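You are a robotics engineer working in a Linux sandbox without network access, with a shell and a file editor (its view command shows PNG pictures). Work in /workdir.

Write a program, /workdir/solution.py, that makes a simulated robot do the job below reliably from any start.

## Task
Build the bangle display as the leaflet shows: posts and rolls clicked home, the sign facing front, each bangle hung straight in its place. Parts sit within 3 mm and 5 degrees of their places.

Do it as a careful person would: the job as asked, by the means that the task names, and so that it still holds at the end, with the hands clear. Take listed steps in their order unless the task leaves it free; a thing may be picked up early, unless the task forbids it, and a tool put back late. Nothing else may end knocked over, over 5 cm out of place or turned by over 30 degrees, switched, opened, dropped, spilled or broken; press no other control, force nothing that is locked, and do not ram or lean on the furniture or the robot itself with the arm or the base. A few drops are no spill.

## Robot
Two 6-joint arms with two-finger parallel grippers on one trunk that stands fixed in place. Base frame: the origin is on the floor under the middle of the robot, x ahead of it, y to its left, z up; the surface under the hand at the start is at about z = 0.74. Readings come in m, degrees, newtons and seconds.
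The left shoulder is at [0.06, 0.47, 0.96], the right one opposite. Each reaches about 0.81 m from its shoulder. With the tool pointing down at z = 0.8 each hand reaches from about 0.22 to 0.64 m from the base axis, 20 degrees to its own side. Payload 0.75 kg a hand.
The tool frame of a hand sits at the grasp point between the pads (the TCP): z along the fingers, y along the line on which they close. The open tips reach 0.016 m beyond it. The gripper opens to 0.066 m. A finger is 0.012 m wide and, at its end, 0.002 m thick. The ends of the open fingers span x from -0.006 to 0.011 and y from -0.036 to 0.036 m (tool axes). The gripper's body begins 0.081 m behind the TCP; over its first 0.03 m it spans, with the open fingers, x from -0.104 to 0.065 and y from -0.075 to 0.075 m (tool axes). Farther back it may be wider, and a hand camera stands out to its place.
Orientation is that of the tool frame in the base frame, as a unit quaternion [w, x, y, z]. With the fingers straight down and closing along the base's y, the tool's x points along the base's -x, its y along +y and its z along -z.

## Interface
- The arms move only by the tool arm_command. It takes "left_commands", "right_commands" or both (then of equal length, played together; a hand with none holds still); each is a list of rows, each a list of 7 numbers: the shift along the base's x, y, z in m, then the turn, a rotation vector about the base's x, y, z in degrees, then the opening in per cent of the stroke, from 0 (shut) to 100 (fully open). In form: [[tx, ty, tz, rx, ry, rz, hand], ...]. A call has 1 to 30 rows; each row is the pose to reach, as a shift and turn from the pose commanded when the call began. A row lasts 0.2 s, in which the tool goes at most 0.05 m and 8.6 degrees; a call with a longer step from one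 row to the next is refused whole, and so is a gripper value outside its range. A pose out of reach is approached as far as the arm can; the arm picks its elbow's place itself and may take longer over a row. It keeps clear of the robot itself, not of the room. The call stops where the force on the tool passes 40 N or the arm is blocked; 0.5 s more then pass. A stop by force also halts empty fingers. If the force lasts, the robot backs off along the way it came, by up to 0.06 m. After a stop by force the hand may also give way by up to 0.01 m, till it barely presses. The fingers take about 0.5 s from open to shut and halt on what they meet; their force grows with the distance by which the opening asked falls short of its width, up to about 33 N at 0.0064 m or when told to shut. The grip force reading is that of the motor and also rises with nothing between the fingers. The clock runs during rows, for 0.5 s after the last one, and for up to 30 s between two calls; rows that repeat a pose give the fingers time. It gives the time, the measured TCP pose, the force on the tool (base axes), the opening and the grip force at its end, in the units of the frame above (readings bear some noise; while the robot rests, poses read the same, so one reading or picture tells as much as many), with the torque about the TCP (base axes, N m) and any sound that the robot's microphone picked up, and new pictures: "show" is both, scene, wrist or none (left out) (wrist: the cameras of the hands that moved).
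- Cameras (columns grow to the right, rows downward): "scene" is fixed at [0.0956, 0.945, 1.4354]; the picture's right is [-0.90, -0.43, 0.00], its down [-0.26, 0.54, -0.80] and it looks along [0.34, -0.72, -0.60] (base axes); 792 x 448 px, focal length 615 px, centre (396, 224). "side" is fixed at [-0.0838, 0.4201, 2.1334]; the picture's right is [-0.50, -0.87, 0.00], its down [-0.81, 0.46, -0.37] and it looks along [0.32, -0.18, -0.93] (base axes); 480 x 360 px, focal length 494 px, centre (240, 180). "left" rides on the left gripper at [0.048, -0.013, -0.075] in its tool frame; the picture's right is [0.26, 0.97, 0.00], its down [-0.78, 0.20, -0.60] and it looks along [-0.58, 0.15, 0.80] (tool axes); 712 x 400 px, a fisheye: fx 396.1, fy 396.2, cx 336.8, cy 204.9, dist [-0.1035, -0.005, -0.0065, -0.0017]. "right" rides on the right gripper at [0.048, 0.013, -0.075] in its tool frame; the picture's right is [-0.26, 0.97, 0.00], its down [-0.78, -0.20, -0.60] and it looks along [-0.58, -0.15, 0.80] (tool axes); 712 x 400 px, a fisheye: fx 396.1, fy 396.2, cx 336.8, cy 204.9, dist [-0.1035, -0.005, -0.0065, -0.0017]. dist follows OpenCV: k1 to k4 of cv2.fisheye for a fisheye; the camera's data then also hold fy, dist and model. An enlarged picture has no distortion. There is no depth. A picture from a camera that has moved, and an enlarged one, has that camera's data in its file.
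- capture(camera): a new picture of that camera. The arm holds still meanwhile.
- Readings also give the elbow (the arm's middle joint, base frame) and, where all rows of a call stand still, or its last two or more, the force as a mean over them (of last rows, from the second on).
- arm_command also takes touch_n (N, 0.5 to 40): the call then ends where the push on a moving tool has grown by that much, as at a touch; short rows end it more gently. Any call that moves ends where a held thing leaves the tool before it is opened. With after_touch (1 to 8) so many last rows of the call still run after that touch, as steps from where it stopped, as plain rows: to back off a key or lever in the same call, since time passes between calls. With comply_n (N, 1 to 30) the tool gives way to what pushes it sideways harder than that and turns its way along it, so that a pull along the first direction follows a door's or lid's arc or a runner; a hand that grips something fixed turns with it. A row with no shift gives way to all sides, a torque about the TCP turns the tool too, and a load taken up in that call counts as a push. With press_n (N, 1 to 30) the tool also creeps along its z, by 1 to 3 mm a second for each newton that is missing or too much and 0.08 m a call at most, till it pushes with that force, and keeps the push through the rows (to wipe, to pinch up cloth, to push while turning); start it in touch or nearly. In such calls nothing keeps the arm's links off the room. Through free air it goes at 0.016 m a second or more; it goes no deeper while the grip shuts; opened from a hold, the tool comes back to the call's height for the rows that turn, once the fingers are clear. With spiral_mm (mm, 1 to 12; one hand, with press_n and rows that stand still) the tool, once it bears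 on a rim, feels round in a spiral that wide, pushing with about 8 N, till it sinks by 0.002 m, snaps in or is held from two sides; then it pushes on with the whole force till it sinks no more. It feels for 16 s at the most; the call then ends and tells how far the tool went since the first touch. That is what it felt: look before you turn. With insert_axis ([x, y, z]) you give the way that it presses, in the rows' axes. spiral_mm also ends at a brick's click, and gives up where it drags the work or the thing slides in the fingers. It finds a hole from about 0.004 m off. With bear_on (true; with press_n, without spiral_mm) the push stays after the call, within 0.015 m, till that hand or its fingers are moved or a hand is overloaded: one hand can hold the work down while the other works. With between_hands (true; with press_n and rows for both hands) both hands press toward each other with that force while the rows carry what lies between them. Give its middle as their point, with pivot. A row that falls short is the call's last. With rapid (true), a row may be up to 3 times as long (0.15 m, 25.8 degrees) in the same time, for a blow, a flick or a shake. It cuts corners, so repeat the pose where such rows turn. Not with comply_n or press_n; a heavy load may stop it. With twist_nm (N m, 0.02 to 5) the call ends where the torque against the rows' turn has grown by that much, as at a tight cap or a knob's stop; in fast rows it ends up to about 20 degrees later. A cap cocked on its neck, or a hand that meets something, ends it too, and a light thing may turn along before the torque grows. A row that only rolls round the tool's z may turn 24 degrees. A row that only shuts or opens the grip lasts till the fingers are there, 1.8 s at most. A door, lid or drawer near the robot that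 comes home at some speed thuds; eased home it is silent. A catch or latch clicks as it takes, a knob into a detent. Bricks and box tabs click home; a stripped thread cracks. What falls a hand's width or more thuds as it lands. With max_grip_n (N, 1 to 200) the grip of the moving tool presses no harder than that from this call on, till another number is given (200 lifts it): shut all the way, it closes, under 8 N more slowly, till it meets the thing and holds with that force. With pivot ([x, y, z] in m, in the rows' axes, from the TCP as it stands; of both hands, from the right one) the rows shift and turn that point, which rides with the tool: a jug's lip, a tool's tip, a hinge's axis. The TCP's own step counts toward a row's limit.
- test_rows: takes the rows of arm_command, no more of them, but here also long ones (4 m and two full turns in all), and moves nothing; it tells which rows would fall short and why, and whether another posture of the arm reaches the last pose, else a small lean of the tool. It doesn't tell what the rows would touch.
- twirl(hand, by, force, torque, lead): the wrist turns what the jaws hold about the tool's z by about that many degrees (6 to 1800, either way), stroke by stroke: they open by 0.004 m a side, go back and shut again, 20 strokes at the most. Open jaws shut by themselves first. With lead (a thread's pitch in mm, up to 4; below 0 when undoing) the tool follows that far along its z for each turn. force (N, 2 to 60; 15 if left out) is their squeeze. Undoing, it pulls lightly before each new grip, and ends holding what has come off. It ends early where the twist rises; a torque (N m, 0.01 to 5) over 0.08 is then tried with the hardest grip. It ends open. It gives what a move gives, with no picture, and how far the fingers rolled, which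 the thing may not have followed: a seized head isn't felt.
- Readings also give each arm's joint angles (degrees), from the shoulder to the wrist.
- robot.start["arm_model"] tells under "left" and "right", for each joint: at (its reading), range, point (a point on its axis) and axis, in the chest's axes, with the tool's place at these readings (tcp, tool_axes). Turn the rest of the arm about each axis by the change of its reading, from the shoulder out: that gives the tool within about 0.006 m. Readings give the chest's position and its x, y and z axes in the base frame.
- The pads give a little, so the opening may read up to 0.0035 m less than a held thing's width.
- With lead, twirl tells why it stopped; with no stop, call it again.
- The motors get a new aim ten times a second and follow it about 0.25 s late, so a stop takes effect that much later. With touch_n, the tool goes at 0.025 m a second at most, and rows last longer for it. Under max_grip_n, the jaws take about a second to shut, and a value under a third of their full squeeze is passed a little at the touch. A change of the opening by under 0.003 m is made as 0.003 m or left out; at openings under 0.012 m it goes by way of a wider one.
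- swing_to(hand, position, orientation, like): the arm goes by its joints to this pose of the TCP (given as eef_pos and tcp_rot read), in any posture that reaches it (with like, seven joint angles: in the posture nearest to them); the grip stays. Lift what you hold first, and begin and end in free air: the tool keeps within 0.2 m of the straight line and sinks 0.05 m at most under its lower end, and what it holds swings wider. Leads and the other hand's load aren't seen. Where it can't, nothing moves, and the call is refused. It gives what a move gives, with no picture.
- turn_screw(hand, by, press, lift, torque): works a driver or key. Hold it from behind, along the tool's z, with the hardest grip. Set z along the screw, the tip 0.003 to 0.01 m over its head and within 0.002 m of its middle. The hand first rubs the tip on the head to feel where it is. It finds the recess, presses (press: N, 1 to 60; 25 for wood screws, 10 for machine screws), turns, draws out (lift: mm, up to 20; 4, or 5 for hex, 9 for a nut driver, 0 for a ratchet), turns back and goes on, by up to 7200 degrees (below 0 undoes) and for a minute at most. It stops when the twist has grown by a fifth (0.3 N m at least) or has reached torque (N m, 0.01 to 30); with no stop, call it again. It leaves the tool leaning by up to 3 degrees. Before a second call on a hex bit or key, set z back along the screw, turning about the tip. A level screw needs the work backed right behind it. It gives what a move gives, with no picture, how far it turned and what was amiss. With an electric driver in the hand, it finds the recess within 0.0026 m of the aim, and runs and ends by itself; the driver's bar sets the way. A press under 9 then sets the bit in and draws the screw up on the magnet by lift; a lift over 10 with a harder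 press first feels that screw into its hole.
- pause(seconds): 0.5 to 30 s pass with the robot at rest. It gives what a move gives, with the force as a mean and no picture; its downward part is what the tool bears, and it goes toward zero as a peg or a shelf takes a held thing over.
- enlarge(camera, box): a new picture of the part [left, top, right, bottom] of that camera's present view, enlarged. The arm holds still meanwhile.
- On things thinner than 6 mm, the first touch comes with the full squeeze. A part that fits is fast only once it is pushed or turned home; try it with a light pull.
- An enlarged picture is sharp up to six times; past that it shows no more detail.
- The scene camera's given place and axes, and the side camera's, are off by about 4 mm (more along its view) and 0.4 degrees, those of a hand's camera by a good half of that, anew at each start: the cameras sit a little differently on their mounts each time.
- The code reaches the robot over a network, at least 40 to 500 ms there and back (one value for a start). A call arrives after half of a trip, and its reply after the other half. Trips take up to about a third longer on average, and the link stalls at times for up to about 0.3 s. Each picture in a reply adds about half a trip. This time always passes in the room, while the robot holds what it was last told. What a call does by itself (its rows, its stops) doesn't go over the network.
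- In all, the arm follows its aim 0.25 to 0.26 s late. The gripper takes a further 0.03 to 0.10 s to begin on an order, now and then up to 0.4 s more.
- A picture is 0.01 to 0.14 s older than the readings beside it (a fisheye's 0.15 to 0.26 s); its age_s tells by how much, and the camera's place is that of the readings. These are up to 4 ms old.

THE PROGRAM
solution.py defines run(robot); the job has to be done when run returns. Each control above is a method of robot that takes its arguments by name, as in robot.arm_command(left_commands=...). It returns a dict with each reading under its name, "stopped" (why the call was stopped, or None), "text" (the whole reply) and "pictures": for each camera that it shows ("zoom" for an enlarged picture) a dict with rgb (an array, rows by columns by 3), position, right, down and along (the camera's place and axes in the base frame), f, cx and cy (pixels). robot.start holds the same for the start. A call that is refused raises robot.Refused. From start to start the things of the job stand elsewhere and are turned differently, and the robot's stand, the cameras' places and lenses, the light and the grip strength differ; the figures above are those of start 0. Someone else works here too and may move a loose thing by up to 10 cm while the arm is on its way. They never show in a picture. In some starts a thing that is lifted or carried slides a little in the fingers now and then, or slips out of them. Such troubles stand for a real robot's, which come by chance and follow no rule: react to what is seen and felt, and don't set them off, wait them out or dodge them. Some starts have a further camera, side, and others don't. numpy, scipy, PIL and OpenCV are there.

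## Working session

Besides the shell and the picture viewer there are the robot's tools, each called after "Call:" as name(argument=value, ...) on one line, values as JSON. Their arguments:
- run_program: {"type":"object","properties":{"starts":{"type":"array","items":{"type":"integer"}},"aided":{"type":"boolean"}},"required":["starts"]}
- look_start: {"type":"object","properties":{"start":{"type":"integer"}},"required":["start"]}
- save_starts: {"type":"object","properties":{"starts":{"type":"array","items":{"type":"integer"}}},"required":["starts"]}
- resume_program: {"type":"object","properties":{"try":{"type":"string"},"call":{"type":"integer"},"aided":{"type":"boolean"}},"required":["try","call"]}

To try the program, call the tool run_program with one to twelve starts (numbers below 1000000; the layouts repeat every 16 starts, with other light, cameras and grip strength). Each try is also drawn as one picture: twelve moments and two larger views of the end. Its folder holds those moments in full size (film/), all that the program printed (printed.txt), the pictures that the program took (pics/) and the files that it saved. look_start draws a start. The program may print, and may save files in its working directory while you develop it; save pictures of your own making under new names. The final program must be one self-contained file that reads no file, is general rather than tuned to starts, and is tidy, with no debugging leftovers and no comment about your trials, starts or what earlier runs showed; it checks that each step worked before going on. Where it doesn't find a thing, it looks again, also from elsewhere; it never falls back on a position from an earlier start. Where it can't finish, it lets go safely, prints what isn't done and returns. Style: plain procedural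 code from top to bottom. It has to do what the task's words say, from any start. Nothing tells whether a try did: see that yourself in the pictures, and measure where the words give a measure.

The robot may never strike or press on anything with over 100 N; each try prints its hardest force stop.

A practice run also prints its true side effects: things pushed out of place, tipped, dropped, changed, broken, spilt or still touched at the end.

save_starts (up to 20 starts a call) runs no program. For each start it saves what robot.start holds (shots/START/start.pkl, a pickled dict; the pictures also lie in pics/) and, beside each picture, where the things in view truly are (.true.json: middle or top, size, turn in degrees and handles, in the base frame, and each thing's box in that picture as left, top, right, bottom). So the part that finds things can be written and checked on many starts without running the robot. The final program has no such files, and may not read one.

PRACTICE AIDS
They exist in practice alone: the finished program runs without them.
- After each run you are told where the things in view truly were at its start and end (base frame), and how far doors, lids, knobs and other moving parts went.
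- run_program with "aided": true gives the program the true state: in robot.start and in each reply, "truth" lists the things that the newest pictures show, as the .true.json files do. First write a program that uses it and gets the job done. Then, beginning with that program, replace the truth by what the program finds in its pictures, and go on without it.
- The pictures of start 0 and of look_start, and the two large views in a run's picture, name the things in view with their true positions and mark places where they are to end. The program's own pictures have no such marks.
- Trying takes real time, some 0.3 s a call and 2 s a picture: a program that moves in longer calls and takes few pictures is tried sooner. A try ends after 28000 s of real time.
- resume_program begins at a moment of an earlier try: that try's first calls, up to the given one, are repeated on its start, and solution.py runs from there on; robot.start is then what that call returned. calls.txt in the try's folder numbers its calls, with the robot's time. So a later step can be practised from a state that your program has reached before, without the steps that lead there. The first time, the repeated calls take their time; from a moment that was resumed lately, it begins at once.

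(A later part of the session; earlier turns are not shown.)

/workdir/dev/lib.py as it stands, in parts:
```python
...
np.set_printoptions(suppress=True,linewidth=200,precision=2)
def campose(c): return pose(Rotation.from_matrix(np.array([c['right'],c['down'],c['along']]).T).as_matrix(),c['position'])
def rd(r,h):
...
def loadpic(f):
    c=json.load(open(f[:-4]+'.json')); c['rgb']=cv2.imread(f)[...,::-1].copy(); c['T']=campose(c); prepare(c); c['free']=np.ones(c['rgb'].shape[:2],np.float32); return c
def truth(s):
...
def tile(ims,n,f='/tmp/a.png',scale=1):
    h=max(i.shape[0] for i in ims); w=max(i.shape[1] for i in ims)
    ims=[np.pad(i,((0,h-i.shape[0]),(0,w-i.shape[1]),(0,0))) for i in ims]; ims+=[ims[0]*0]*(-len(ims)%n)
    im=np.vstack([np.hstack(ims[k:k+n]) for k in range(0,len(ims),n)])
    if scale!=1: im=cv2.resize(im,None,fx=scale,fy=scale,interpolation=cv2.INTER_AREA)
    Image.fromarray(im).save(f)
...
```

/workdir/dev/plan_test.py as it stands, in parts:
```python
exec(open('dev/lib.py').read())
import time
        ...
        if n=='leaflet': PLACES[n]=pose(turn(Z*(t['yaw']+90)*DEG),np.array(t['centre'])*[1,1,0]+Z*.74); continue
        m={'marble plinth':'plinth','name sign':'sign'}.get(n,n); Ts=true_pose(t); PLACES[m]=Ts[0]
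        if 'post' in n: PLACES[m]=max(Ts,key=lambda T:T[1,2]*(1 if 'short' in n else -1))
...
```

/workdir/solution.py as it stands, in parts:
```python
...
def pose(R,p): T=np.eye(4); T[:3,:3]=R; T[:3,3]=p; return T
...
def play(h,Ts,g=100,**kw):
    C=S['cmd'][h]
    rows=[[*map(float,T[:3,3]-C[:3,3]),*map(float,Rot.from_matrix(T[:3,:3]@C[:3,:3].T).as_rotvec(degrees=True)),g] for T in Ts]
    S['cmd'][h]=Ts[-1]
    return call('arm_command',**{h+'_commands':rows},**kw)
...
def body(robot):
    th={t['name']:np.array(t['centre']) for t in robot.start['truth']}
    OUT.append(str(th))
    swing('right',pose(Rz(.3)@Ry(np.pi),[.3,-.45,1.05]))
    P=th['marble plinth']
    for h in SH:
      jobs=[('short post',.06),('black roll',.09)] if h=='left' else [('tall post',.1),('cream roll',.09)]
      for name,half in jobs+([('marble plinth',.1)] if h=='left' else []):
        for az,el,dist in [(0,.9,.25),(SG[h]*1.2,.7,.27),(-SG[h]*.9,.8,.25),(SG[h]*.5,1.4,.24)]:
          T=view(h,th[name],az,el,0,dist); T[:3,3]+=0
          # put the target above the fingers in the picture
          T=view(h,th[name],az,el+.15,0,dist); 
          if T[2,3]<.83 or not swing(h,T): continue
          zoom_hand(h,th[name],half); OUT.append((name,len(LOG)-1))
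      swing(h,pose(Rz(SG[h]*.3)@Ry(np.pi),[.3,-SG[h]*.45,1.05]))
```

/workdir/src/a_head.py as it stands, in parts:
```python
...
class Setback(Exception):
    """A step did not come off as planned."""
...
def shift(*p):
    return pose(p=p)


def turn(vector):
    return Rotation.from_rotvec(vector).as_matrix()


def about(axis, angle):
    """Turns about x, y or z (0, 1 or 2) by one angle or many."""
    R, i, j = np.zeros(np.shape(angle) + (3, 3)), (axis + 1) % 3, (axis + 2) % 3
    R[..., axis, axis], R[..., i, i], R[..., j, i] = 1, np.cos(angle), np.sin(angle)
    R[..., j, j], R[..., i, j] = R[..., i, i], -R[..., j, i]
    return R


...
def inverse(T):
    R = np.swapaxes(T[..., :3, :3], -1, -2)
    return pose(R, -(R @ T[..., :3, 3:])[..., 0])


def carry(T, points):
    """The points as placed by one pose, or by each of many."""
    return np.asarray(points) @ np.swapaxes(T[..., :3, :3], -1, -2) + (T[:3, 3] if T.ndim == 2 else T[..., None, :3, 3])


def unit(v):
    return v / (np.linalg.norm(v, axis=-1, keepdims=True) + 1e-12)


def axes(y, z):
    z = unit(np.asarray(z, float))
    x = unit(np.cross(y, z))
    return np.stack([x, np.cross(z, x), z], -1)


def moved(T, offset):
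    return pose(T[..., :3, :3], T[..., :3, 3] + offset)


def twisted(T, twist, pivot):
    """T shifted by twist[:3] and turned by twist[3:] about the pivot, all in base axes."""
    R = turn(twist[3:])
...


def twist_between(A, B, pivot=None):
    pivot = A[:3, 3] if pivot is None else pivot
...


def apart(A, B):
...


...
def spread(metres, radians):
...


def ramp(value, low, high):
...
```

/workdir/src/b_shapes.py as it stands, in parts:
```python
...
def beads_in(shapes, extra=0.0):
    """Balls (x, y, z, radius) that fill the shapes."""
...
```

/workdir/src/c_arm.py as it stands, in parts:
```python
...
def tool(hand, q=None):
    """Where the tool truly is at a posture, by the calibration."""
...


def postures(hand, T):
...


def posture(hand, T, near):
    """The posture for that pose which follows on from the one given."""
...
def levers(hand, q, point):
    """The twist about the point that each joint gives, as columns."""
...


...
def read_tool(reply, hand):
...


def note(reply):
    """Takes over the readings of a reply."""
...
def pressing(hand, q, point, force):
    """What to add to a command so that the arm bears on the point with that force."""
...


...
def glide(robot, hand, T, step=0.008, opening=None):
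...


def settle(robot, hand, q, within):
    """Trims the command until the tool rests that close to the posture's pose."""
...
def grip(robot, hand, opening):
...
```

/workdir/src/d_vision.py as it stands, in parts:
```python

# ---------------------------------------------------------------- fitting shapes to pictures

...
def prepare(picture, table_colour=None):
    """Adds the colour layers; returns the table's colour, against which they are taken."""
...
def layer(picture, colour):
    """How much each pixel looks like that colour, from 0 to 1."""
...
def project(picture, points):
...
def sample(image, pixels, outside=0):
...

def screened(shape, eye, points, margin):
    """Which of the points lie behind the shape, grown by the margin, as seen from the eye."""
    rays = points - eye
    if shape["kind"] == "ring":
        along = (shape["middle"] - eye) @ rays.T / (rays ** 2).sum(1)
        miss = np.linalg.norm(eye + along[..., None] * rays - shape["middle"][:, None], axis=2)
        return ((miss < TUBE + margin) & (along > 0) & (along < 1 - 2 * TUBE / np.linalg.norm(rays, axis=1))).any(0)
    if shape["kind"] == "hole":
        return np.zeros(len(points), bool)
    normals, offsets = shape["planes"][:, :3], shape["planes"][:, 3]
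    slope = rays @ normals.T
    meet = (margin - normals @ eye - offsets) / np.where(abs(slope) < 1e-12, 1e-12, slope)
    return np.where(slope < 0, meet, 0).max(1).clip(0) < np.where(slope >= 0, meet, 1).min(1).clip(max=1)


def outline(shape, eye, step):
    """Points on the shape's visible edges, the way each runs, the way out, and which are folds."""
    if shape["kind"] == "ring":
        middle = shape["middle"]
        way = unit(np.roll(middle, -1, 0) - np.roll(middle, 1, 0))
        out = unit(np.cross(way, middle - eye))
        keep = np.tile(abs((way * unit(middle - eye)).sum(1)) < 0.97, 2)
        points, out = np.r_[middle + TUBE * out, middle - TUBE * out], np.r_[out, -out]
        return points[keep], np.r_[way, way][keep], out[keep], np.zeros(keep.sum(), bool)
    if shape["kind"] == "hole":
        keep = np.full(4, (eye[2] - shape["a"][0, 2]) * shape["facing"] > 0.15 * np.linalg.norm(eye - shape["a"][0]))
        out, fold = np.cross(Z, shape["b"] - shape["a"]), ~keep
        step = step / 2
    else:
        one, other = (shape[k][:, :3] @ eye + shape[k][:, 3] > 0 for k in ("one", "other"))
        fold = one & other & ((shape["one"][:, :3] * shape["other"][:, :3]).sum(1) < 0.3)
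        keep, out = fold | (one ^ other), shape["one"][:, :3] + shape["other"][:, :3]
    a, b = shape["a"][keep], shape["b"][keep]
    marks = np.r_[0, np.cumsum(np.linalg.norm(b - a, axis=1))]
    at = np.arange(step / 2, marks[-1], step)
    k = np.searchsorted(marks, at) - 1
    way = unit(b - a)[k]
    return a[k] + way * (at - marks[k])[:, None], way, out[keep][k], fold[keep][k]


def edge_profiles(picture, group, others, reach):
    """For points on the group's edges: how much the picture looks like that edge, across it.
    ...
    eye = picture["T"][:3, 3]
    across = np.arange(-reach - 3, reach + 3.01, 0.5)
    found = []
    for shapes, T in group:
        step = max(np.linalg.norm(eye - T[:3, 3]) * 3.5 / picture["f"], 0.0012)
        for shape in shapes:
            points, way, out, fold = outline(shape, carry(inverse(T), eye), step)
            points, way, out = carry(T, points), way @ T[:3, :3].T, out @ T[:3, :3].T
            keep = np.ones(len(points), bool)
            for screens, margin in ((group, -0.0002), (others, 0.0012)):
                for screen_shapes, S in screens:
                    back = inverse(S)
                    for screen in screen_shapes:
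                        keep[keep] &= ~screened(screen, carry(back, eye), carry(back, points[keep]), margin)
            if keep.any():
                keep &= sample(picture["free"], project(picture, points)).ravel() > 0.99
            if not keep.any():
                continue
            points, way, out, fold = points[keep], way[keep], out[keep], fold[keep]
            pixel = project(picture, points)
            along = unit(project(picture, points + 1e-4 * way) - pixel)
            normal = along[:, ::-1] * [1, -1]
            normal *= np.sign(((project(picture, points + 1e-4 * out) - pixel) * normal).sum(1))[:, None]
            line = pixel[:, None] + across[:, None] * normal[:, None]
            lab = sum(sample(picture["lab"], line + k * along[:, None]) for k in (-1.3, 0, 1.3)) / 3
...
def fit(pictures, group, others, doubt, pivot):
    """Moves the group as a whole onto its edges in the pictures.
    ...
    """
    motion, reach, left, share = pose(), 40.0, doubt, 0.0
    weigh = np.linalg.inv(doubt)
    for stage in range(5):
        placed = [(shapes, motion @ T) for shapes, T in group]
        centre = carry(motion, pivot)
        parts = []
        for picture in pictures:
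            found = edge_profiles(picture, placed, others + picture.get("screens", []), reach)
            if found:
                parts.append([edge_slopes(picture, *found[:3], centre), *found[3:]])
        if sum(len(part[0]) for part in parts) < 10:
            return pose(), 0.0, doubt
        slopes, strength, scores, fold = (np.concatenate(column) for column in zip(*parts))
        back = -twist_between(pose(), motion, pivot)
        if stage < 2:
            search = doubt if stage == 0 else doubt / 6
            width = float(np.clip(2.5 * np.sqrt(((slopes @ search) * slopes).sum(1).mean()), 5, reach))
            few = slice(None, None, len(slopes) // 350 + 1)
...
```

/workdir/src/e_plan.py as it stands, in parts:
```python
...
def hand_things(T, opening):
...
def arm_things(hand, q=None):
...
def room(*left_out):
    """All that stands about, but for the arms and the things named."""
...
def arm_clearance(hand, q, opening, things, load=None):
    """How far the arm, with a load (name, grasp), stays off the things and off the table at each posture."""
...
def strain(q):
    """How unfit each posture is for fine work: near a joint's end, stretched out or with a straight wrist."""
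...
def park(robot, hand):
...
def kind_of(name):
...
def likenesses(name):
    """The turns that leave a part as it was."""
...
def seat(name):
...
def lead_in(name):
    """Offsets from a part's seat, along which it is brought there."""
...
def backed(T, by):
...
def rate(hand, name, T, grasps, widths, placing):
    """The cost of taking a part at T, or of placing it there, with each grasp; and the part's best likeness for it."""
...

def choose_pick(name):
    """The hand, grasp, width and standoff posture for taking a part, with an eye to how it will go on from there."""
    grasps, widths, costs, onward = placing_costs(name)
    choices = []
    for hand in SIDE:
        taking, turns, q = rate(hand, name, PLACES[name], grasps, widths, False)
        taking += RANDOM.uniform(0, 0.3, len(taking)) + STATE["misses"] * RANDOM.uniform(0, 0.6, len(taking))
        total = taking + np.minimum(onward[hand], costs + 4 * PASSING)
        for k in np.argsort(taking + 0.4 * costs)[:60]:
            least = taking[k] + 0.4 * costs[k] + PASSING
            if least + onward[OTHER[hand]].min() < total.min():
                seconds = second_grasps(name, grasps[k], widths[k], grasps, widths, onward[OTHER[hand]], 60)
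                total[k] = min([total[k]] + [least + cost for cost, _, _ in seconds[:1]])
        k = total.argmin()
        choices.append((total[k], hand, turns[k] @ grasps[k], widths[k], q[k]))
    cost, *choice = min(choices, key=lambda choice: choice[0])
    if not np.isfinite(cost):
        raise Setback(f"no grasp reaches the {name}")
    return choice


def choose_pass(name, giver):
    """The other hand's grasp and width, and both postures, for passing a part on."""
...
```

```bash
cd /workdir && python3 - <<'E'
s=open('src/d_vision.py').read()
old=s[s.index('def screened('):s.index('def outline(')]
new='''def screened(shape, eye, points, margin):
    """Which of the points lie behind the shape, grown by the margin, as seen from the eye (or each from its own)."""
    if shape["kind"] == "hole":
        return np.zeros(len(points), bool)
    rays = points - eye
    if shape["kind"] == "ring":
        ahead = shape["middle"][:, None] - eye
        along = (ahead * rays).sum(2) / (rays ** 2).sum(1)
        miss = np.linalg.norm(along[..., None] * rays - ahead, axis=2)
        return ((miss < TUBE + margin) & (along > 0) & (along < 1 - 2 * TUBE / np.linalg.norm(rays, axis=1))).any(0)
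    normals, offsets = shape["planes"][:, :3], shape["planes"][:, 3]
    slope = rays @ normals.T
    meet = (margin - eye @ normals.T - offsets) / np.where(abs(slope) < 1e-12, 1e-12, slope)
    return np.where(slope < 0, meet, 0).max(1).clip(0) < np.where(slope >= 0, meet, 1).min(1).clip(max=1)


def in_sight(eye, points, things, margin):
    seen, eye = np.ones(len(points), bool), np.broadcast_to(eye, points.shape)
    for shapes, T in things:
        eyes, local = carry(inverse(T), eye), carry(inverse(T), points)
        for shape in shapes:
            if shape["kind"] != "hole":
                rays, ahead = local - eyes, shape["centre"] - eyes
                along = ((ahead * rays).sum(1) / (rays ** 2).sum(1)).clip(0, 1)
                near = seen & (np.linalg.norm(along[:, None] * rays - ahead, axis=1) < np.linalg.norm(shape["half"]) + 0.01)
                if near.any():
                    seen[near] = ~screened(shape, eyes[near], local[near], margin)
    return seen


def unhidden(picture, things, grow):
    """1 for the pixels that none of the things covers."""
    covered = np.zeros(picture["rgb"].shape[:2], np.uint8)
    for shapes, T in things:
        for shape in shapes:
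            if shape["kind"] == "ring":
                thick = 2 * TUBE * picture["f"] / np.linalg.norm(T[:3, 3] - picture["T"][:3, 3])
                pixels = project(picture, carry(T, shape["middle"])).clip(-3000, 3000).astype(np.int32)
                cv2.polylines(covered, [pixels], True, 1, int(thick) + 1)
            elif shape["kind"] == "solid":
                points = carry(T, np.linspace(shape["a"], shape["b"], 8).reshape(-1, 3))
                points = points[unit(points - picture["T"][:3, 3]) @ picture["T"][:3, 2] > 0.2]
                if len(points):
                    cv2.fillConvexPoly(covered, cv2.convexHull(project(picture, points).astype(np.int32)), 1)
    return 1 - cv2.dilate(covered, np.ones((2 * int(grow * picture["f"]) + 1,) * 2)).astype(np.float32)


'''
s=s.replace(old,new)
old=s[s.index('            keep = np.ones(len(points), bool)\n'):s.index('            if not keep.any():')]
new='''            if not len(points):
                continue
            keep = sample(picture["free"], project(picture, points)).ravel() > 0.99
            keep[keep] = in_sight(eye, points[keep], group, -0.0002) & in_sight(eye, points[keep], others, 0.0015)
'''
s=s.replace(old,new)
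s=s.replace('''            if found:
                parts.append''','''            if found:
                parts.append''')
s=s.replace('others + picture.get("screens", [])','others + picture["screens"]')
open('src/d_vision.py','w').write(s)
s=open('dev/lib.py').read()
s=s.replace("c['free']=np.ones(c['rgb'].shape[:2],np.float32); return c","c['free']=np.ones(c['rgb'].shape[:2],np.float32); c['screens']=[]; return c")
open('dev/lib.py','w').write(s)
E
cat > src/f_find.py <<'E'
# ---------------------------------------------------------------- looking

def camera(hand, q=None):
    return tool(hand, q) @ ARM[hand]["mount"]


def camera_pose(picture):
    R = np.column_stack([picture["right"], picture["down"], picture["along"]])
    return pose(Rotation.from_matrix(R).as_matrix(), picture["position"])


def dress(picture, hand):
    """Adds to a hand camera's picture its pose, its colour layers and what hides the room in it."""
    picture = dict(picture, hand=hand, q=ARM[hand]["q"], T=camera(hand), screens=arm_things(OTHER[hand]))
    STATE[hand, "table"] = prepare(picture, STATE.get((hand, "table")))
    picture["free"] = unhidden(picture, hand_things(tool(hand), ARM[hand]["width"])[1:], 0.02)
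    if "dist" in picture:
        rows, columns = np.indices(picture["free"].shape)
        picture["free"][np.hypot(columns - picture["cx"], rows - picture["cy"]) > 0.9 * picture["f"]] = 0
        if ARM[hand]["width"] > OPEN - 0.003:
            STATE[hand, "lens"] = dict(picture, T=pose())
    return picture


def look(robot, hand, points=None):
    """A picture from the hand's camera: whole, or enlarged round the points."""
    if points is None:
        return dress(robot.capture(camera=hand)["pictures"][hand], hand)
    lens = STATE[hand, "lens"]
    pixels, size = project(lens, carry(inverse(camera(hand)), points)), np.array(lens["free"].shape[::-1])
    half = np.clip(np.ptp(pixels, axis=0).max() / 2 + 35, 90, size[1] / 2)
    middle = np.clip((pixels.min(0) + pixels.max(0)) / 2, half, size - half)
    reply = robot.enlarge(camera=hand, box=[int(v) for v in (*(middle - half), *(middle + half))])
    return dress(reply["pictures"]["zoom"], hand)


def loose(*left_out):
    return [(SHAPES[name], T) for name, T in PLACES.items() if name not in BUILT and name not in left_out]


def error_levers(hand, q):
    """How the camera's pose against the plinth follows from the errors of both arms and of the plinth's pose."""
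    T = camera(hand, q)
    eye, H, k = T[:3, 3], np.zeros((6, 39)), 18 * (hand == "right")
    H[:, k:k + 6] = levers(hand, q, eye)
    H[:, k + 6:k + 12] = np.eye(6)
    H[:3, k + 9:k + 12] = np.cross(np.eye(3), eye - SHOULDER[hand]).T
    H[:3, k + 12:k + 15] = H[3:, k + 15:k + 18] = T[:3, :3]
    H[:, 36:] = -np.eye(6)[:, [0, 1, 5]]
    H[:3, 38] = -np.cross(Z, eye - PLACES["plinth"][:3, 3])
    return H, H[:, k:k + 6] @ np.diag(PLAY ** 2) @ H[:, k:k + 6].T + spread(0.0006, 0.1 * DEG)


def sighting(picture, group, slack):
    """Fits the group to a picture whose pose is as unsure as the calibration and that slack make it."""
    H, noise = error_levers(picture["hand"], picture["q"])
    return fit([picture], group, loose(), H @ STATE["doubt"] @ H.T + noise + slack, picture["T"][:3, 3])


def anchor(picture):
    """Takes the picture's true pose from the display that it shows, and improves the calibration by it."""
    hand, group = picture["hand"], [(SHAPES[name], PLACES[name]) for name in BUILT]
    picture["T"] = camera(hand, picture["q"])
    for slack in (spread(0.001, 0.2 * DEG), spread(0.006, 1.2 * DEG)):
        motion, share, left = sighting(picture, group, slack)
        if share > 0.55:
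            break
    else:
        return False
    H, noise = error_levers(hand, picture["q"])
    noise = noise + 3 * left
    miss = twist_between(picture["T"], inverse(motion) @ picture["T"])
    if miss @ np.linalg.solve(H @ STATE["doubt"] @ H.T + noise, miss) > 40:
        STATE["doubt"][36:, 36:] += np.diag([0.005, 0.005, 2 * DEG]) ** 2
    gain = STATE["doubt"] @ H.T @ np.linalg.inv(H @ STATE["doubt"] @ H.T + noise)
    STATE["doubt"] = STATE["doubt"] - gain @ H @ STATE["doubt"]
    errors = gain @ miss
    for (each, arm), error in zip(ARM.items(), errors[:36].reshape(2, 18)):
        arm["offsets"] = arm["offsets"] + error[:6]
        arm["base"] = twisted(arm["base"], error[6:12], SHOULDER[each])
        arm["mount"] = arm["mount"] @ pose(turn(error[15:]), error[12:15])
        if arm["held"]:
            PLACES[arm["held"]] = tool(each) @ inverse(arm["grasp"])
    nudge = twisted(pose(), np.r_[errors[36:38], 0, 0, 0, errors[38]], PLACES["plinth"][:3, 3])
    for name in BUILT:
        PLACES[name] = nudge @ PLACES[name]
    picture["T"] = nudge @ inverse(motion) @ picture["T"]
    return True


def marks_of(name):
    """Some points spread over a thing, in its own frame."""
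    beads = BEADS[name][:, :3]
    if name == "plinth":
        return np.array([(x, y, 25) for x in (-68, -20, 45, 68) for y in (-83, 0, 83)]) * MM
    if name == "sign":
        return np.array([(x, y, z) for x in (-7, 0) for y in (-38, -13, 13, 38) for z in (2, 20, 38)]) * MM
    return beads[np.linspace(0, len(beads) - 1, min(len(beads), 16)).astype(int)]


def view_point(hand, names, before):
    """Cost and posture from which the hand's camera sees the things best, from another side than before."""
    marks = [carry(PLACES[name], marks_of(name)) for name in names]
    middle = 0.65 * marks[0].mean(0) + 0.35 * marks[-1].mean(0)
    count, lens = 5000, STATE[hand, "lens"]
    ways = about(2, RANDOM.uniform(0, 2 * np.pi, count)) @ about(1, RANDOM.uniform(12, 72, count) * DEG) @ Z
    spots = np.c_[RANDOM.uniform(-0.15, 0.15, count) + 0.03 * SIDE[hand], RANDOM.uniform(-0.22, 0.05, count), np.ones(count)]
    R = axes(RANDOM.normal(size=(count, 3)), -ways) @ np.swapaxes(axes(Y, spots), 1, 2)
    eyes = pose(R, middle + ways * RANDOM.uniform(0.19, 0.33, (count, 1)))
    q = np.r_[postures(hand, eyes @ inverse(ARM[hand]["mount"])).reshape(-1, 6), ARM[hand]["q"][None]]
    eyes = np.r_[np.repeat(eyes, 2, 0), camera(hand)[None]]
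    ways, far = unit(eyes[:, :3, 3] - middle), np.linalg.norm(eyes[:, :3, 3] - middle, axis=1)
    travel = np.linalg.norm((q - ARM[hand]["q"]) * TRAVEL, axis=1)
    cost = 0.4 * strain(q) + 1.2 * np.nan_to_num(travel) + 0.3 * (travel > 0) + 7 * far + 9 * (far > 0.36)
    cost += 1.5 * ramp(ways[:, 2], 0.8, 1) + 1.5 * ramp(-ways[:, 2], -0.5, -0.3)
    for picture in before:
        cost += 5 * ramp(abs(ways @ unit(picture["T"][:3, 3] - middle)), 0.3, 0.95)
    live = np.argsort(cost)[:900]
    live = live[np.isfinite(cost[live])]
    things = room() + arm_things(OTHER[hand])
    live = live[np.minimum(*arm_clearance(hand, q[live], OPEN, things)) > 0.026][:400]
    if not len(live):
        return np.inf, None
    for name, points, weight in zip(names, marks, (9, 4)):
        inside = sample(lens["free"], project(lens, carry(inverse(eyes[live]), points))) > 0.5
        hiding = room(name) + arm_things(OTHER[hand]) + ([(SHAPES[name], PLACES[name])] if name == "sign" else [])
        seen = in_sight(np.repeat(eyes[live, :3, 3], len(points), 0), np.tile(points, (len(live), 1)), hiding,
                        -0.0062 if name == "sign" else 0.0).reshape(inside.shape)
        cost[live] += weight * (1 - (seen & inside).mean(1))
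        if name == "sign":
            cost[live] += 3 * ramp(-abs(ways[live] @ PLACES[name][:3, 0]), -0.5, -0.2)
    best = live[cost[live].argmin()]
    return cost[best], q[best]


def close_look(robot, hands, names, before):
    """Brings the best placed of the hands to a good view of the things and takes an enlarged picture."""
    _, q, hand = min((view_point(hand, names, before) + (hand,) for hand in hands), key=lambda view: view[0])
    if q is None:
        raise Setback(f"no view of the {names[0]}")
    if abs(q - ARM[hand]["q"]).max() > 0 or ARM[hand]["opening"] < OPEN:
        go(robot, hand, q, OPEN)
    return look(robot, hand, np.concatenate([carry(PLACES[name], marks_of(name)) for name in names]))


# ---------------------------------------------------------------- finding things

def corners_of(name):
    return np.concatenate([shape["centre"] + shape["half"] * [(i, j, k) for i in (-1, 1) for j in (-1, 1) for k in (-1, 1)]
                           for shape in SHAPES[name] if shape["kind"] != "hole"])


def rests(name):
    """The ways in which a thing can rest on a flat top, centred over the origin."""
    side, edge = about(1, 90 * DEG), about(0, 90 * DEG)
    turns = {"bangle": [edge], "post": [side, edge], "roll": [np.eye(3), side], "sign": [np.eye(3), side]}
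    for R in turns.get(kind_of(name), [np.eye(3)]):
        corners = corners_of(name) @ R.T
        low, high = corners.min(0), corners.max(0)
        yield pose(R, -np.r_[(low + high)[:2] / 2, low[2]]), high - low


def probes(name, rest, size):
    """Points within a resting thing with their colours, and pairs of points (low, high) just beside it."""
    if name == "leaflet":
        within = [((-0.096 + 0.5 * z, y, z), "marble") for y in np.linspace(-0.2, 0.2, 7) for z in (0.008, 0.05, 0.12, 0.2)]
        beside = [(-0.11, y, 0) for y in np.linspace(-0.2, 0.2, 8)] + [(x, y, 0) for x in (-0.1, -0.08, -0.06) for y in (-0.225, 0.225)]
        return within, np.array([beside, beside])
    within = []
    for shape in SHAPES[name]:
        if shape["kind"] != "hole":
            beads = carry(rest, beads_in([shape])[:, :3])
            within += [(p, shape["colour"]) for p in beads[::len(beads) // 24 + 1]]
    if kind_of(name) == "bangle":
        beside = np.concatenate([about(2, np.arange(n) * 2 * np.pi / n) @ X * r for r, n in ((0.02, 6), (0.047, 14))])
    else:
        (a, b), run = size[:2] / 2 + 0.006, np.linspace(-0.7, 0.7, 5)
        beside = np.array([p for s in (-1, 1) for t in run for p in ((s * a, t * b, 0), (t * a, s * b, 0))])
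    return within, np.array([beside, beside + size[2] * Z])


def likeness(name, views, within, beside, T):
    """How well the thing's colours, and the table beside it, fit at each pose in the views (picture, free pixels)."""
    own, points = SHAPES[name][0]["colour"], np.array([p for p, _ in within])
    plain = np.array([colour == own for _, colour in within])
    sums = np.zeros((4, len(T)))
    for picture, free in views:
        pixels = project(picture, carry(T, points))
        seen, like = sample(free, pixels), sample(layer(picture, own), pixels)
        if not plain.all():
            like[:, ~plain] = np.maximum(0.6 * like, sample(layer(picture, "wood"), pixels))[:, ~plain]
        low, high = (project(picture, carry(T, level)) for level in beside)
        open_ = np.minimum(sample(free, low), sample(free, high))
        odd = np.minimum(*(np.maximum(sample(layer(picture, own), p), 0.5 - 0.5 * sample(layer(picture, "table"), p))
                           for p in (low, high)))
        sums += [(seen * like).mean(1), seen.mean(1), (open_ * odd).mean(1), open_.mean(1)]
    return sums[0] / (sums[1] + 0.15) - (sums[2] + 0.04) / (sums[3] + 0.15)


def views_for(name, pictures):
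    hiding = [(SHAPES[other], T) for other, T in PLACES.items() if other != name] + [(STAND, pose())]
    return [(picture, picture["free"] * unhidden(picture, hiding + picture["screens"], 0.006)) for picture in pictures]


def search(name, pictures):
    """For each way of resting, the likeness and pose at which the pictures show the thing best; the best first."""
    views, seeds = views_for(name, pictures), []
    spots = np.c_[RANDOM.uniform(0.17, 0.92, 90000), RANDOM.uniform(-0.65, 0.75, 90000), np.full(90000, TABLE + 0.008)]
    for picture, free in views:
        pixels = project(picture, spots.reshape(300, 300, 3))
        seeds.append(spots[(sample(layer(picture, SHAPES[name][0]["colour"]), pixels) * sample(free, pixels)).ravel() > 0.5])
    seeds, found = np.concatenate(seeds), []
    if len(seeds) < 3:
        return []
    for rest, size in rests(name):
        within, beside = probes(name, rest, size)
        yaw = RANDOM.uniform(0, 2 * np.pi, 2500)
        inner = np.array([p for p, _ in within])[RANDOM.integers(len(within), size=2500)]
        tries = np.c_[(seeds[RANDOM.integers(len(seeds), size=2500)] - (about(2, yaw) @ inner[..., None])[..., 0])[:, :2], yaw]
        step = np.array([size[:2].max() / 12, size[:2].max() / 12, 0.15])
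        for shrink in (1, 0.6, 0.35, 0.2, 0.1, 0):
            T = pose(about(2, tries[:, 2]), np.c_[tries[:, :2], np.full(len(tries), TABLE)])
            merit = likeness(name, views, within, beside, T)
            best = tries[np.argsort(-merit)[:30]]
            tries = np.r_[best, np.repeat(best, 16, 0) + RANDOM.normal(size=(480, 3)) * step * shrink]
        found.append((merit.max(), T[merit.argmax()] @ rest))
    return sorted((each for each in found if each[0] > 0.3), key=lambda each: -each[0])


def reversals(name, T):
    """The poses with nearly the same outline as this one."""
    middle = (corners_of(name).min(0) + corners_of(name).max(0)) / 2
    lines = {"plinth": [Z], "post": [X], "sign": [X, Y, Z]}.get(kind_of(name), [])
    return [T] + [T @ twisted(pose(), np.r_[0, 0, 0, line * np.pi], middle) for line in lines]


def lettering(picture, T):
    """How well the sign's face toward the camera agrees with this pose: letters high on its front, a blank back."""
    facing = -unit(picture["T"][:3, 3] - carry(T, 0.02 * Z)) @ T[:3, 0]
    bands = []
    for heights in (range(23, 33), range(7, 17)):
        points = carry(T, np.array([(-6.1 * np.sign(facing), y, z) for y in range(-32, 33) for z in heights]) * MM)
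        pixels = project(picture, points)
        seen = in_sight(picture["T"][:3, 3], points, room("sign") + picture["screens"], 0.002)
        seen &= sample(picture["free"], pixels).ravel() > 0.5
        light = sample(picture["lab"], pixels)[seen, 0, 0]
        bands.append(np.mean(light > np.percentile(light, 25) + 12) if seen.sum() > 100 else 0)
    if abs(facing) < 0.15:
        return 0.0
    return bands[0] - bands[1] if facing > 0 else 0.1 - max(bands)


def agreement(name, pictures, T):
    """The share of the thing's points in sight that show its colour."""
    shape = SHAPES[name][0]
    points, votes = carry(T, beads_in([shape])[:, :3]), []
    for picture in pictures:
        pixels = project(picture, points)
        seen = in_sight(picture["T"][:3, 3], points, room(name) + picture["screens"], 0.001)
        seen &= sample(picture["free"], pixels).ravel() > 0.5
        like = cv2.dilate(layer(picture, shape["colour"]), np.ones((5, 5)))
        votes += list(sample(like, pixels).ravel()[seen])
    return np.mean(votes) if len(votes) > 2 else 0.0


def refine(name, pictures, T, doubt):
    """The share of the thing's outline that the pictures show near this pose, and its pose there."""
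    middle = carry(T, BEADS[name][:, :3].mean(0))
    motion, share, _ = fit(pictures, [(SHAPES[name], T)], room(name), doubt, middle)
    return share * ramp(agreement(name, pictures, motion @ T), 0.3, 0.7), motion @ T


def flat(metres, radians):
    """The doubt in the pose of a thing that rests on a flat top."""
    return np.diag([metres, metres, 0.002, 0.5 * DEG, 0.5 * DEG, radians]) ** 2


def overview(robot, hand, x, y, heading, lean):
    """A picture from high over the table."""
    R = about(2, -SIDE[hand] * heading * DEG) @ about(1, np.pi - lean * DEG)
    q = postures(hand, pose(R, (x, SIDE[hand] * y, 1.07)))
    if not np.isfinite(strain(q).min()):
        return []
    go(robot, hand, q[strain(q).argmin()], OPEN)
    return [look(robot, hand)]


def random_overviews(robot):
    pictures = []
    for hand in SIDE:
        park(robot, OTHER[hand])
        for _ in range(3):
            pictures += overview(robot, hand, *RANDOM.uniform((0.28, 0.0, -60, -25), (0.5, 0.45, 90, 10)))
    return pictures


def find_plinth(pictures):
    """Finds the plinth by its outline and sockets, and moves all that is built on it along."""
    before = {name: PLACES.pop(name) for name in BUILT if name in PLACES}
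    choices = []
    for picture in pictures:
        for _, T in search("plinth", [picture]):
            for PLACES["plinth"] in reversals("plinth", T):
                motion, share, _ = sighting(picture, [(SHAPES["plinth"], PLACES["plinth"])], spread(0.004, DEG))
                choices.append((share, PLACES.pop("plinth"), picture))
    PLACES.update(before)
    share, T, picture = max(choices, key=lambda choice: choice[0], default=(0, None, None))
    if share < 0.7:
        return False
    for name, place in before.items():
        PLACES[name] = T @ inverse(before["plinth"]) @ place
    PLACES["plinth"] = T
    STATE["doubt"][36:, 36:] += np.diag([0.02, 0.02, 5 * DEG]) ** 2
    return anchor(picture)


def place_pictures(pictures):
    for picture in pictures:
        anchor(picture)
    for picture in pictures:
        picture["T"] = camera(picture["hand"], picture["q"])


def find_missing(pictures):
    for name in SHAPES:
        if name not in PLACES:
            for _, T in search(name, pictures)[:1]:
                PLACES[name] = T


def survey(robot):
    """Finds the plinth, calibrates both arms on it, and finds all else."""
    pictures = []
    for hand in SIDE:
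        park(robot, OTHER[hand])
        for view in ((0.33, 0.36, 0, -12), (0.46, 0.25, -25, -5), (0.36, 0.2, 65, -10), (0.3, 0.08, 20, -18)):
            pictures += overview(robot, hand, *view)
    for _ in range(4):
        if "plinth" in PLACES or find_plinth(pictures):
            place_pictures(pictures)
            find_missing(pictures)
            if len(PLACES) == len(SHAPES):
                return
        pictures = pictures[-6:] + random_overviews(robot)
    if "plinth" not in PLACES:
        raise Setback("the plinth is not to be found")


def locate(robot, name):
    """Finds out exactly how a loose part lies, looking again from elsewhere until that is beyond doubt."""
    pictures, votes, chosen = [], 0, None
    for _ in range(7):
        if name not in PLACES:
            wide = random_overviews(robot)
            place_pictures(wide)
            find_missing(wide)
            pictures, votes = [], 0
            continue
        picture = close_look(robot, SIDE, [name], pictures[-1:])
        pictures.append(picture)
        fits = [[refine(name, [picture], U, flat(0.004, 3 * DEG)) for U in reversals(name, T)]
                for _, T in search(name, [picture])]
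        fits = max(fits, key=lambda each: max(share for share, _ in each), default=[(0, None)])
        if max(share for share, _ in fits) < 0.55:
            del PLACES[name]
            find_missing([look(robot, picture["hand"])])
            votes = 0
            continue
        if np.ndim(votes):
            fits = [min(fits, key=lambda each: apart(each[1], T)[1]) for T in reversals(name, chosen)]
        if name == "sign":
            votes = votes + np.array([lettering(picture, T) + 0.06 * T[2, 2] for _, T in fits])
        else:
            votes = votes + np.array([share for share, _ in fits])
        chosen, PLACES[name] = fits[0][1], fits[votes.argmax()][1]
        if len(votes) == 1 or votes.max() - np.sort(votes)[-2] > 0.045 or len(pictures) > 2:
            return
    raise Setback(f"the {name} is not to be found")


def observe(robot, name, hands, doubt):
    """Measures a part's pose against the display from two sides."""
    holder = [hand for hand in SIDE if ARM[hand]["held"] == name]
    pictures, anchored = [], []
    for _ in range(5):
        picture = close_look(robot, hands, [name, STEPS[name][0]], pictures[-1:] if len(anchored) > 1 else pictures)
        pictures.append(picture)
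        if not anchor(picture):
            continue
        picture["then"] = PLACES[name]
        anchored.append(picture)
        if len(anchored) < 2:
            continue
        steady = [dict(each, T=PLACES[name] @ inverse(each["then"]) @ each["T"]) for each in anchored] if holder else anchored
        share, T = refine(name, steady, PLACES[name], doubt)
        if share < 0.7:
            share, T = max((share, T), refine(name, steady, PLACES[name], doubt * 6), key=lambda each: each[0])
            share, T = refine(name, steady, T, doubt / 4)
        if share > 0.5:
            PLACES[name] = T
            for hand in holder:
                ARM[hand]["grasp"] = inverse(T) @ tool(hand)
            return anchored
    raise Setback(f"the {name} is not seen where it should be")


E
cat > src/g_job.py <<'E'
# ---------------------------------------------------------------- taking and passing parts

def close_on(robot, hand, name, grasp, width, doubt):
    """From the standoff: makes sure where the part is, goes in and grips it."""
    arm = ARM[hand]
    share, T = refine(name, [look(robot, hand)], PLACES[name], doubt)
    if share < 0.45:
        raise Setback(f"the {name} is not where it was")
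    target = T @ grasp
    glide(robot, hand, backed(target, 0.025), opening=width + 0.022)
    settle(robot, hand, glide(robot, hand, target, 0.005), 0.0013)
    grip(robot, hand, 0)
    if not width - 0.005 < arm["width"] < width + 0.0025:
        raise Setback(f"the grip missed the {name}")
    arm.update(held=name, grasp=grasp)


def let_go(robot, hand):
    """Opens the fingers a little and draws them back."""
    arm = ARM[hand]
    arm["held"] = None
    grip(robot, hand, arm["width"] + 0.016)
    glide(robot, hand, backed(tool(hand), STANDOFF), 0.005)


def pick(robot, name):
    hand, grasp, width, q = choose_pick(name)
    park(robot, OTHER[hand])
    go(robot, hand, q, OPEN)
    close_on(robot, hand, name, grasp, width, flat(0.003, 2 * DEG))
    glide(robot, hand, moved(tool(hand), LIFT * Z))
    return hand


def pass_on(robot, name, giver):
    taker = OTHER[giver]
    grasp, width, ours, theirs = choose_pass(name, giver)
    park(robot, taker)
    go(robot, giver, ours)
    go(robot, taker, posture(taker, backed(PLACES[name] @ grasp, STANDOFF), theirs), OPEN)
    close_on(robot, taker, name, grasp, width, spread(0.003, 3 * DEG))
    let_go(robot, giver)
    park(robot, giver)
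    return taker


# ---------------------------------------------------------------- putting parts in their places

def tool_for(hand, T):
    return T @ ARM[hand]["grasp"]


def hover(robot, hand, T, within):
    """Brings the held part to a pose from above, with every joint coming from the same side each time."""
    arm = ARM[hand]
    q = posture(hand, tool_for(hand, T), arm["q"])
    onward = posture(hand, tool_for(hand, moved(T, -0.004 * Z)), q) - q
    back = np.where(onward < 0, -1, 1) * np.maximum(abs(onward) * 1.5, np.array([0.2, 0.3, 0.3, 0.7, 0.6, 0.7]) * DEG)
    for _ in range(5):
        play(robot, hand, led(hand, [arm["q"], q - back, q - back, *np.linspace(q - back, q, 5)[1:]]))
        miss = twist_between(PLACES[arm["held"]], T)
        if np.linalg.norm(miss[:3] * [1, 1, 0.5]) < within and np.linalg.norm(miss[3:]) < 500 * within * DEG + 0.2 * DEG:
            break
        arm["trim"] += 0.75 * (q - arm["q"]).clip(-DEG, DEG)
    return q


def bear(robot, hand, q, poses, forces):
    """Takes the held part along the poses, pressing it down with the forces."""
    path = [q]
    for T in poses:
        path.append(posture(hand, tool_for(hand, T), path[-1]))
    pushes = [pressing(hand, p, T[:3, 3], -force * Z) for p, T, force in zip(path[1:], poses, np.broadcast_to(forces, len(poses)))]
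    play(robot, hand, [aim + push for aim, push in zip(led(hand, path)[1:], pushes + pushes[-1:])])
    return path[-1]


def height_over_seat(name):
    return PLACES[name][2, 3] - seat(name)[2, 3]


def sight_in(robot, hand, name, T):
    """Holds the part at a pose against its seat, by what the other hand's camera sees."""
    for _ in range(3):
        hover(robot, hand, seat(name) @ T, 0.0015)
        believed = PLACES[name]
        observe(robot, name, [OTHER[hand]], spread(0.003, 2.5 * DEG))
        metres, radians = apart(believed, PLACES[name])
        if metres < 0.004 and radians < 3 * DEG:
            return


def slot_sign(robot, hand):
    """Leads the sign in by one corner: against the slot's back, then against its end, then upright and down."""
    def leaning(x, y, z, back, over):
        corner = np.array([0.006, 0.04 * side, 0])
        return twisted(pose(), np.r_[np.array([x, y * side, z]) * MM, -side * over * DEG, back * DEG, 0], corner)

    side = 1 if (tool(hand)[:3, 2] @ seat("sign")[:3, 1]) < 0 else -1
    sight_in(robot, hand, "sign", leaning(-2.5, -4, 30, 6, 7))
    sight_in(robot, hand, "sign", leaning(-2.5, -4, 20, 6, 7))
    q = hover(robot, hand, seat("sign") @ leaning(-2.5, -4, 18, 6, 7), 0.0008)
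    stages = [(-2.5, -4, 18, 6, 7), (-2.5, -4, 13, 6, 7), (1.5, -4, 12, 6, 7), (1.2, -4, 10, 0, 7), (0, 1.5, 9, 0, 6),
              (0, 0.5, 6, 0, 0), (0, 0, 0, 0, 0)]
    for a, b in zip(stages, stages[1:]):
        q = bear(robot, hand, q, [seat("sign") @ leaning(*stage) for stage in np.linspace(a, b, 7)[1:]], 2)
    bear(robot, hand, q, [seat("sign")] * 3, 6)


def push_on(robot, hand, name):
    """Sets a post in its socket or a roll on its post, and presses it home."""
    depth = 0.015 if kind_of(name) == "post" else 0.010
    sight_in(robot, hand, name, shift(0, 0, depth + 0.016))
    sight_in(robot, hand, name, shift(0, 0, depth + 0.005))
    q = hover(robot, hand, seat(name) @ shift(0, 0, depth + 0.003), 0.0007)
    q = bear(robot, hand, q, [seat(name) @ shift(0, 0, z) for z in np.linspace(depth + 0.002, depth - 0.005, 6)], 1)
    q = bear(robot, hand, q, [seat(name) @ shift(0, 0, z) for z in np.linspace(depth - 0.006, 0, 6)], 2)
    STATE["heard"] = ""
    for force in (5, 10, 15, 20, 25, 30):
        bear(robot, hand, q, [seat(name)] * 2, [force - 2.5, force])
        if "click" in STATE["heard"]:
            break
    bear(robot, hand, q, [seat(name)] * 3, [force / 2, force / 4, 0])


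def hang(robot, hand, name):
    """Threads a bangle on its roll and lowers it till it all but rests there."""
    way = [inverse(seat(name)) @ moved(seat(name), offset) for offset in lead_in(name)]
    sight_in(robot, hand, name, way[0])
    glide(robot, hand, tool_for(hand, seat(name) @ way[2]), 0.006)
    sight_in(robot, hand, name, shift(0, 0, 0.005))
    hover(robot, hand, seat(name) @ shift(0, 0, 0.0005), 0.0008)


def put(robot, name, hand):
    """Takes the held part to its place, by way of the other hand where this one cannot, and lets it go."""
    for passes in range(4):
        arm = ARM[hand]
        cost, turns, q = rate(hand, name, seat(name), arm["grasp"][None], np.array([arm["width"]]), True)
        if cost[0] < PASSING + 4 * passes + 2:
            break
        hand = pass_on(robot, name, hand)
    else:
        raise Setback(f"the {name} cannot be brought to its place")
    arm["grasp"] = turns[0] @ arm["grasp"]
    park(robot, OTHER[hand])
    go(robot, hand, q[0])
    if name == "sign":
        slot_sign(robot, hand)
    elif kind_of(name) == "bangle":
        hang(robot, hand, name)
    else:
        push_on(robot, hand, name)
    let_go(robot, hand)
    park(robot, hand)
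    return hand


def misfit(name):
    """How far a part is off its seat, in metres and radians."""
    T, S = PLACES[name], seat(name)
    if kind_of(name) == "bangle":
        return np.linalg.norm(T[:3, 3] - S[:3, 3]), np.arccos(min(abs(T[:3, 1] @ S[:3, 1]), 1))
    return min((apart(T @ each, S) for each in likenesses(name)), key=lambda gap: gap[1])


def build_in(robot, name):
    locate(robot, name)
    hand = put(robot, name, pick(robot, name))
    PLACES[name] = PLACES[name] if misfit(name)[0] > 0.01 else seat(name)
    observe(robot, name, [OTHER[hand]], spread(0.003, 3 * DEG))
    metres, radians = misfit(name)
    if metres > 0.0025 or radians > 4 * DEG:
        raise Setback(f"the {name} sits badly")
    BUILT.append(name)


def begin(robot):
    for store in (ARM, PLACES, STATE):
        store.clear()
    BUILT[:] = ["plinth"]
    arm_doubt = np.repeat([1 * DEG, 3 * DEG, 0.008, 0.4 * DEG, 0.0025, 0.3 * DEG], 3)
    STATE.update(doubt=np.diag(np.r_[arm_doubt, arm_doubt, 0, 0, 0] ** 2), heard="", misses=0)
    for hand in SIDE:
        mount = inverse(read_tool(robot.start, hand)) @ camera_pose(robot.start["pictures"][hand])
        ARM[hand] = dict(offsets=np.zeros(6), base=pose(), mount=mount, trim=np.zeros(6), way=np.zeros(6),
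                         opening=OPEN, held=None, grasp=None, adrift=True)
    note(robot.start)
    for hand, arm in ARM.items():
        arm["aim"] = arm["q"] - sag(hand, arm["q"])
        dress(robot.start["pictures"][hand], hand)


def run(robot):
    begin(robot)
    survey(robot)
    for name in STEPS:
        build_in(robot, name)
E
cat > dev/hooks.py <<'E'


# ---- development hooks (not part of the final file)
import pickle, time, traceback, functools, os, copy
np.set_printoptions(suppress=True, linewidth=220, precision=2)
DEV = dict(n=0, log=[], t=0.0, truth={}, pic=0, fits=[], shots=[], depth=0)
def dlog(*a): DEV['log'].append(f"{DEV['n']:3d} " + ' ' * DEV['depth'] + ' '.join(map(str, a)))
def tw(A, B):
    t = twist_between(A, B); return f"{t[:3]*1e3}mm {t[3:]/DEG}deg"
class Spy:
    def __init__(s, robot): s.r = robot; s.start = robot.start; s.Refused = robot.Refused
    def __getattr__(s, name):
        def f(**kw):
            r = getattr(s.r, name)(**kw); DEV['n'] += 1
            for t in r.get('truth') or []: DEV['truth'][t['name']] = t
            if 'time_s' in r: DEV['t'] = r['time_s']
            extra = [l for l in r['text'].split('\n') if not l.startswith(('left', 'right', 'time_s', 'chest')) and name not in ('capture', 'enlarge') and l.strip()]
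            if extra or r.get('stopped'): dlog('   >>', name, r.get('stopped'), extra)
            return r
        return f
def wrap(name, after=None, before=None):
    f = globals()[name]
    @functools.wraps(f)
    def g(*a, **k):
        if before: before(*a, **k)
        r = f(*a, **k)
        if after: after(r, *a, **k)
        return r
    globals()[name] = g
def section(name):
    f = globals()[name]
    def g(*a, **k):
        dlog(name, *[x for x in a if isinstance(x, str)], f"t={DEV['t']:.0f}"); DEV['depth'] += 1
        try: return f(*a, **k)
        except Setback as e:
            if not getattr(e, 'told', 0): dlog('SETBACK', e); e.told = 1
            raise
        finally: DEV['depth'] -= 1
    globals()[name] = g
def overlay(tag, pictures, group, others):
    ims = []
    for c in pictures:
        im = c['rgb'].copy(); im[c['free'] < .5] = im[c['free'] < .5] // 2 + 20
        for g, col in (([(SHAPES[n], PLACES[n]) for n in BUILT if n in PLACES], (0, 255, 255)), (group, (255, 0, 0))):
            f = edge_profiles(c, g, others + c['screens'] if g is group else group + c['screens'], 2) if g else None
            if f:
                for u in f[1]: cv2.circle(im, (int(round(u[0])), int(round(u[1]))), 1, col, -1)
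        ims.append(cv2.copyMakeBorder(im, 0, 712 - im.shape[0], 0, 712 - im.shape[1], 0) if len(pictures) > 1 else im)
    DEV['pic'] += 1; fn = f"o{DEV['n']:03d}_{DEV['pic']:03d}_{tag.replace(' ', '_')}.jpg"
    cv2.imwrite(fn, np.hstack(ims)[..., ::-1], [1, 85]); return fn
def a_refine(r, name, pictures, T, doubt):
    dlog('refine', name, len(pictures), f'{r[0]:.2f}', tw(T, r[1]), overlay(name, pictures, [(SHAPES[name], r[1])], room(name))[:8])
def b_anchor(p): DEV['a'] = (camera(p['hand'], p['q']), PLACES['plinth'])
def a_sighting(r, *a): DEV['share'] = r[1]
def a_anchor(r, p):
    if not r or np.linalg.norm(twist_between(DEV['a'][0], p['T'])[:3]) > .004 or DEV['share'] < .7: dlog('anchor', p['hand'], r, f"{DEV['share']:.2f}", tw(DEV['a'][0], p['T']), '' if r else overlay('anchor', [p], [], [])[:8])
def state(hand):
    a = ARM[hand]; n = a['held']
    return (f"part-seat {tw(seat(n), PLACES[n])} " if n else '') + f"F{a['force']} w{a['width']*1e3:.1f}"
def a_hover(r, robot, hand, T, within): dlog('hover miss', tw(T, PLACES[ARM[hand]['held']]), 'F', ARM[hand]['force'])
def a_bear(r, robot, hand, q, poses, forces): dlog('bear', np.ravel(forces)[-1], state(hand), 'dq', (ARM[hand]['aim'] + sag(hand, r) - ARM[hand]['q']) / DEG)
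def a_settle(r, robot, hand, q, within): dlog('settle', tw(tool(hand, q), tool(hand)), 'F', ARM[hand]['force'])
def a_grip(r, robot, hand, o): dlog('grip', hand, f'{o*1e3:.0f} -> {ARM[hand]["width"]*1e3:.1f}')
def a_pick(r, name):
    T = PLACES[name] @ r[1]; dlog('choice', r[0], 'z', T[:3, 2], 'y', T[:3, 1], 'at', (r[1][:3, 3] * 1e3).round(), (r[3] / DEG).round())
def a_go(r, robot, hand, goal, opening=None):
    e = (ARM[hand]['q'] - goal) / DEG
    if abs(e).max() > 2.5: dlog('go off', hand, e, (goal / DEG).round())
def a_swing(r, robot, hand, q): dlog('swing', hand)
def a_observe(r, robot, name, *a):
    t = DEV['truth'].get({'sign': 'name sign'}.get(name, name))
    dlog('observed', name, tw(seat(name), PLACES[name]), 'truth', t and (t['centre'], t['yaw'], t['tilt']))
def a_survey(r, robot):
    for n, T in PLACES.items():
        t = DEV['truth'].get({'sign': 'name sign', 'plinth': 'marble plinth'}.get(n, n)); c = carry(T, (corners_of(n).min(0) + corners_of(n).max(0)) / 2)
        dlog('found', n, (c * 1e3).round(), t and ((c - t['centre']) * 1e3).round())
    for h, a in ARM.items(): dlog(h, a['offsets'] / DEG, tw(pose(p=SHOULDER[h]), a['base'] @ pose(p=SHOULDER[h])))
def b_build(robot, name):
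    pickle.dump((DEV['n'], ARM, PLACES, BUILT, {k: ({j: w for j, w in v.items() if j not in ('lab', 'tone', 'layers', 'screens')} if isinstance(v, dict) else v) for k, v in STATE.items()}), open(f"state{DEV['n']:03d}.pkl", 'wb'))
wrap('refine', a_refine); wrap('sighting', a_sighting); wrap('anchor', a_anchor, b_anchor); wrap('hover', a_hover); wrap('bear', a_bear)
wrap('settle', a_settle); wrap('grip', a_grip); wrap('choose_pick', a_pick); wrap('go', a_go); wrap('swing', a_swing); wrap('observe', a_observe); wrap('survey', a_survey)
wrap('build_in', None, b_build)
for _n in ('survey', 'build_in', 'locate', 'pick', 'pass_on', 'put', 'let_go', 'recover', 'press_home', 'set_down', 'straighten', 'check_all'):
    if _n in globals(): section(_n)
_run = run
def run(robot):
    t0 = time.time()
    try: (globals().get('experiment') or _run)(Spy(robot))
    except Exception: dlog(traceback.format_exc())
    finally:
        dlog(f"end t={DEV['t']:.0f} real {time.time()-t0:.0f} cpu {time.process_time():.0f}", BUILT); open('log.txt', 'w').write('\n'.join(DEV['log']) + '\n')
E
cat > dev/mk <<'E'
#!/bin/bash
cd /workdir; cat src/*.py dev/hooks.py "$@" > solution.py; python3 -c "exec(open('solution.py').read())"
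E
chmod +x dev/mk; dev/mk
```

```text
(no output)
```

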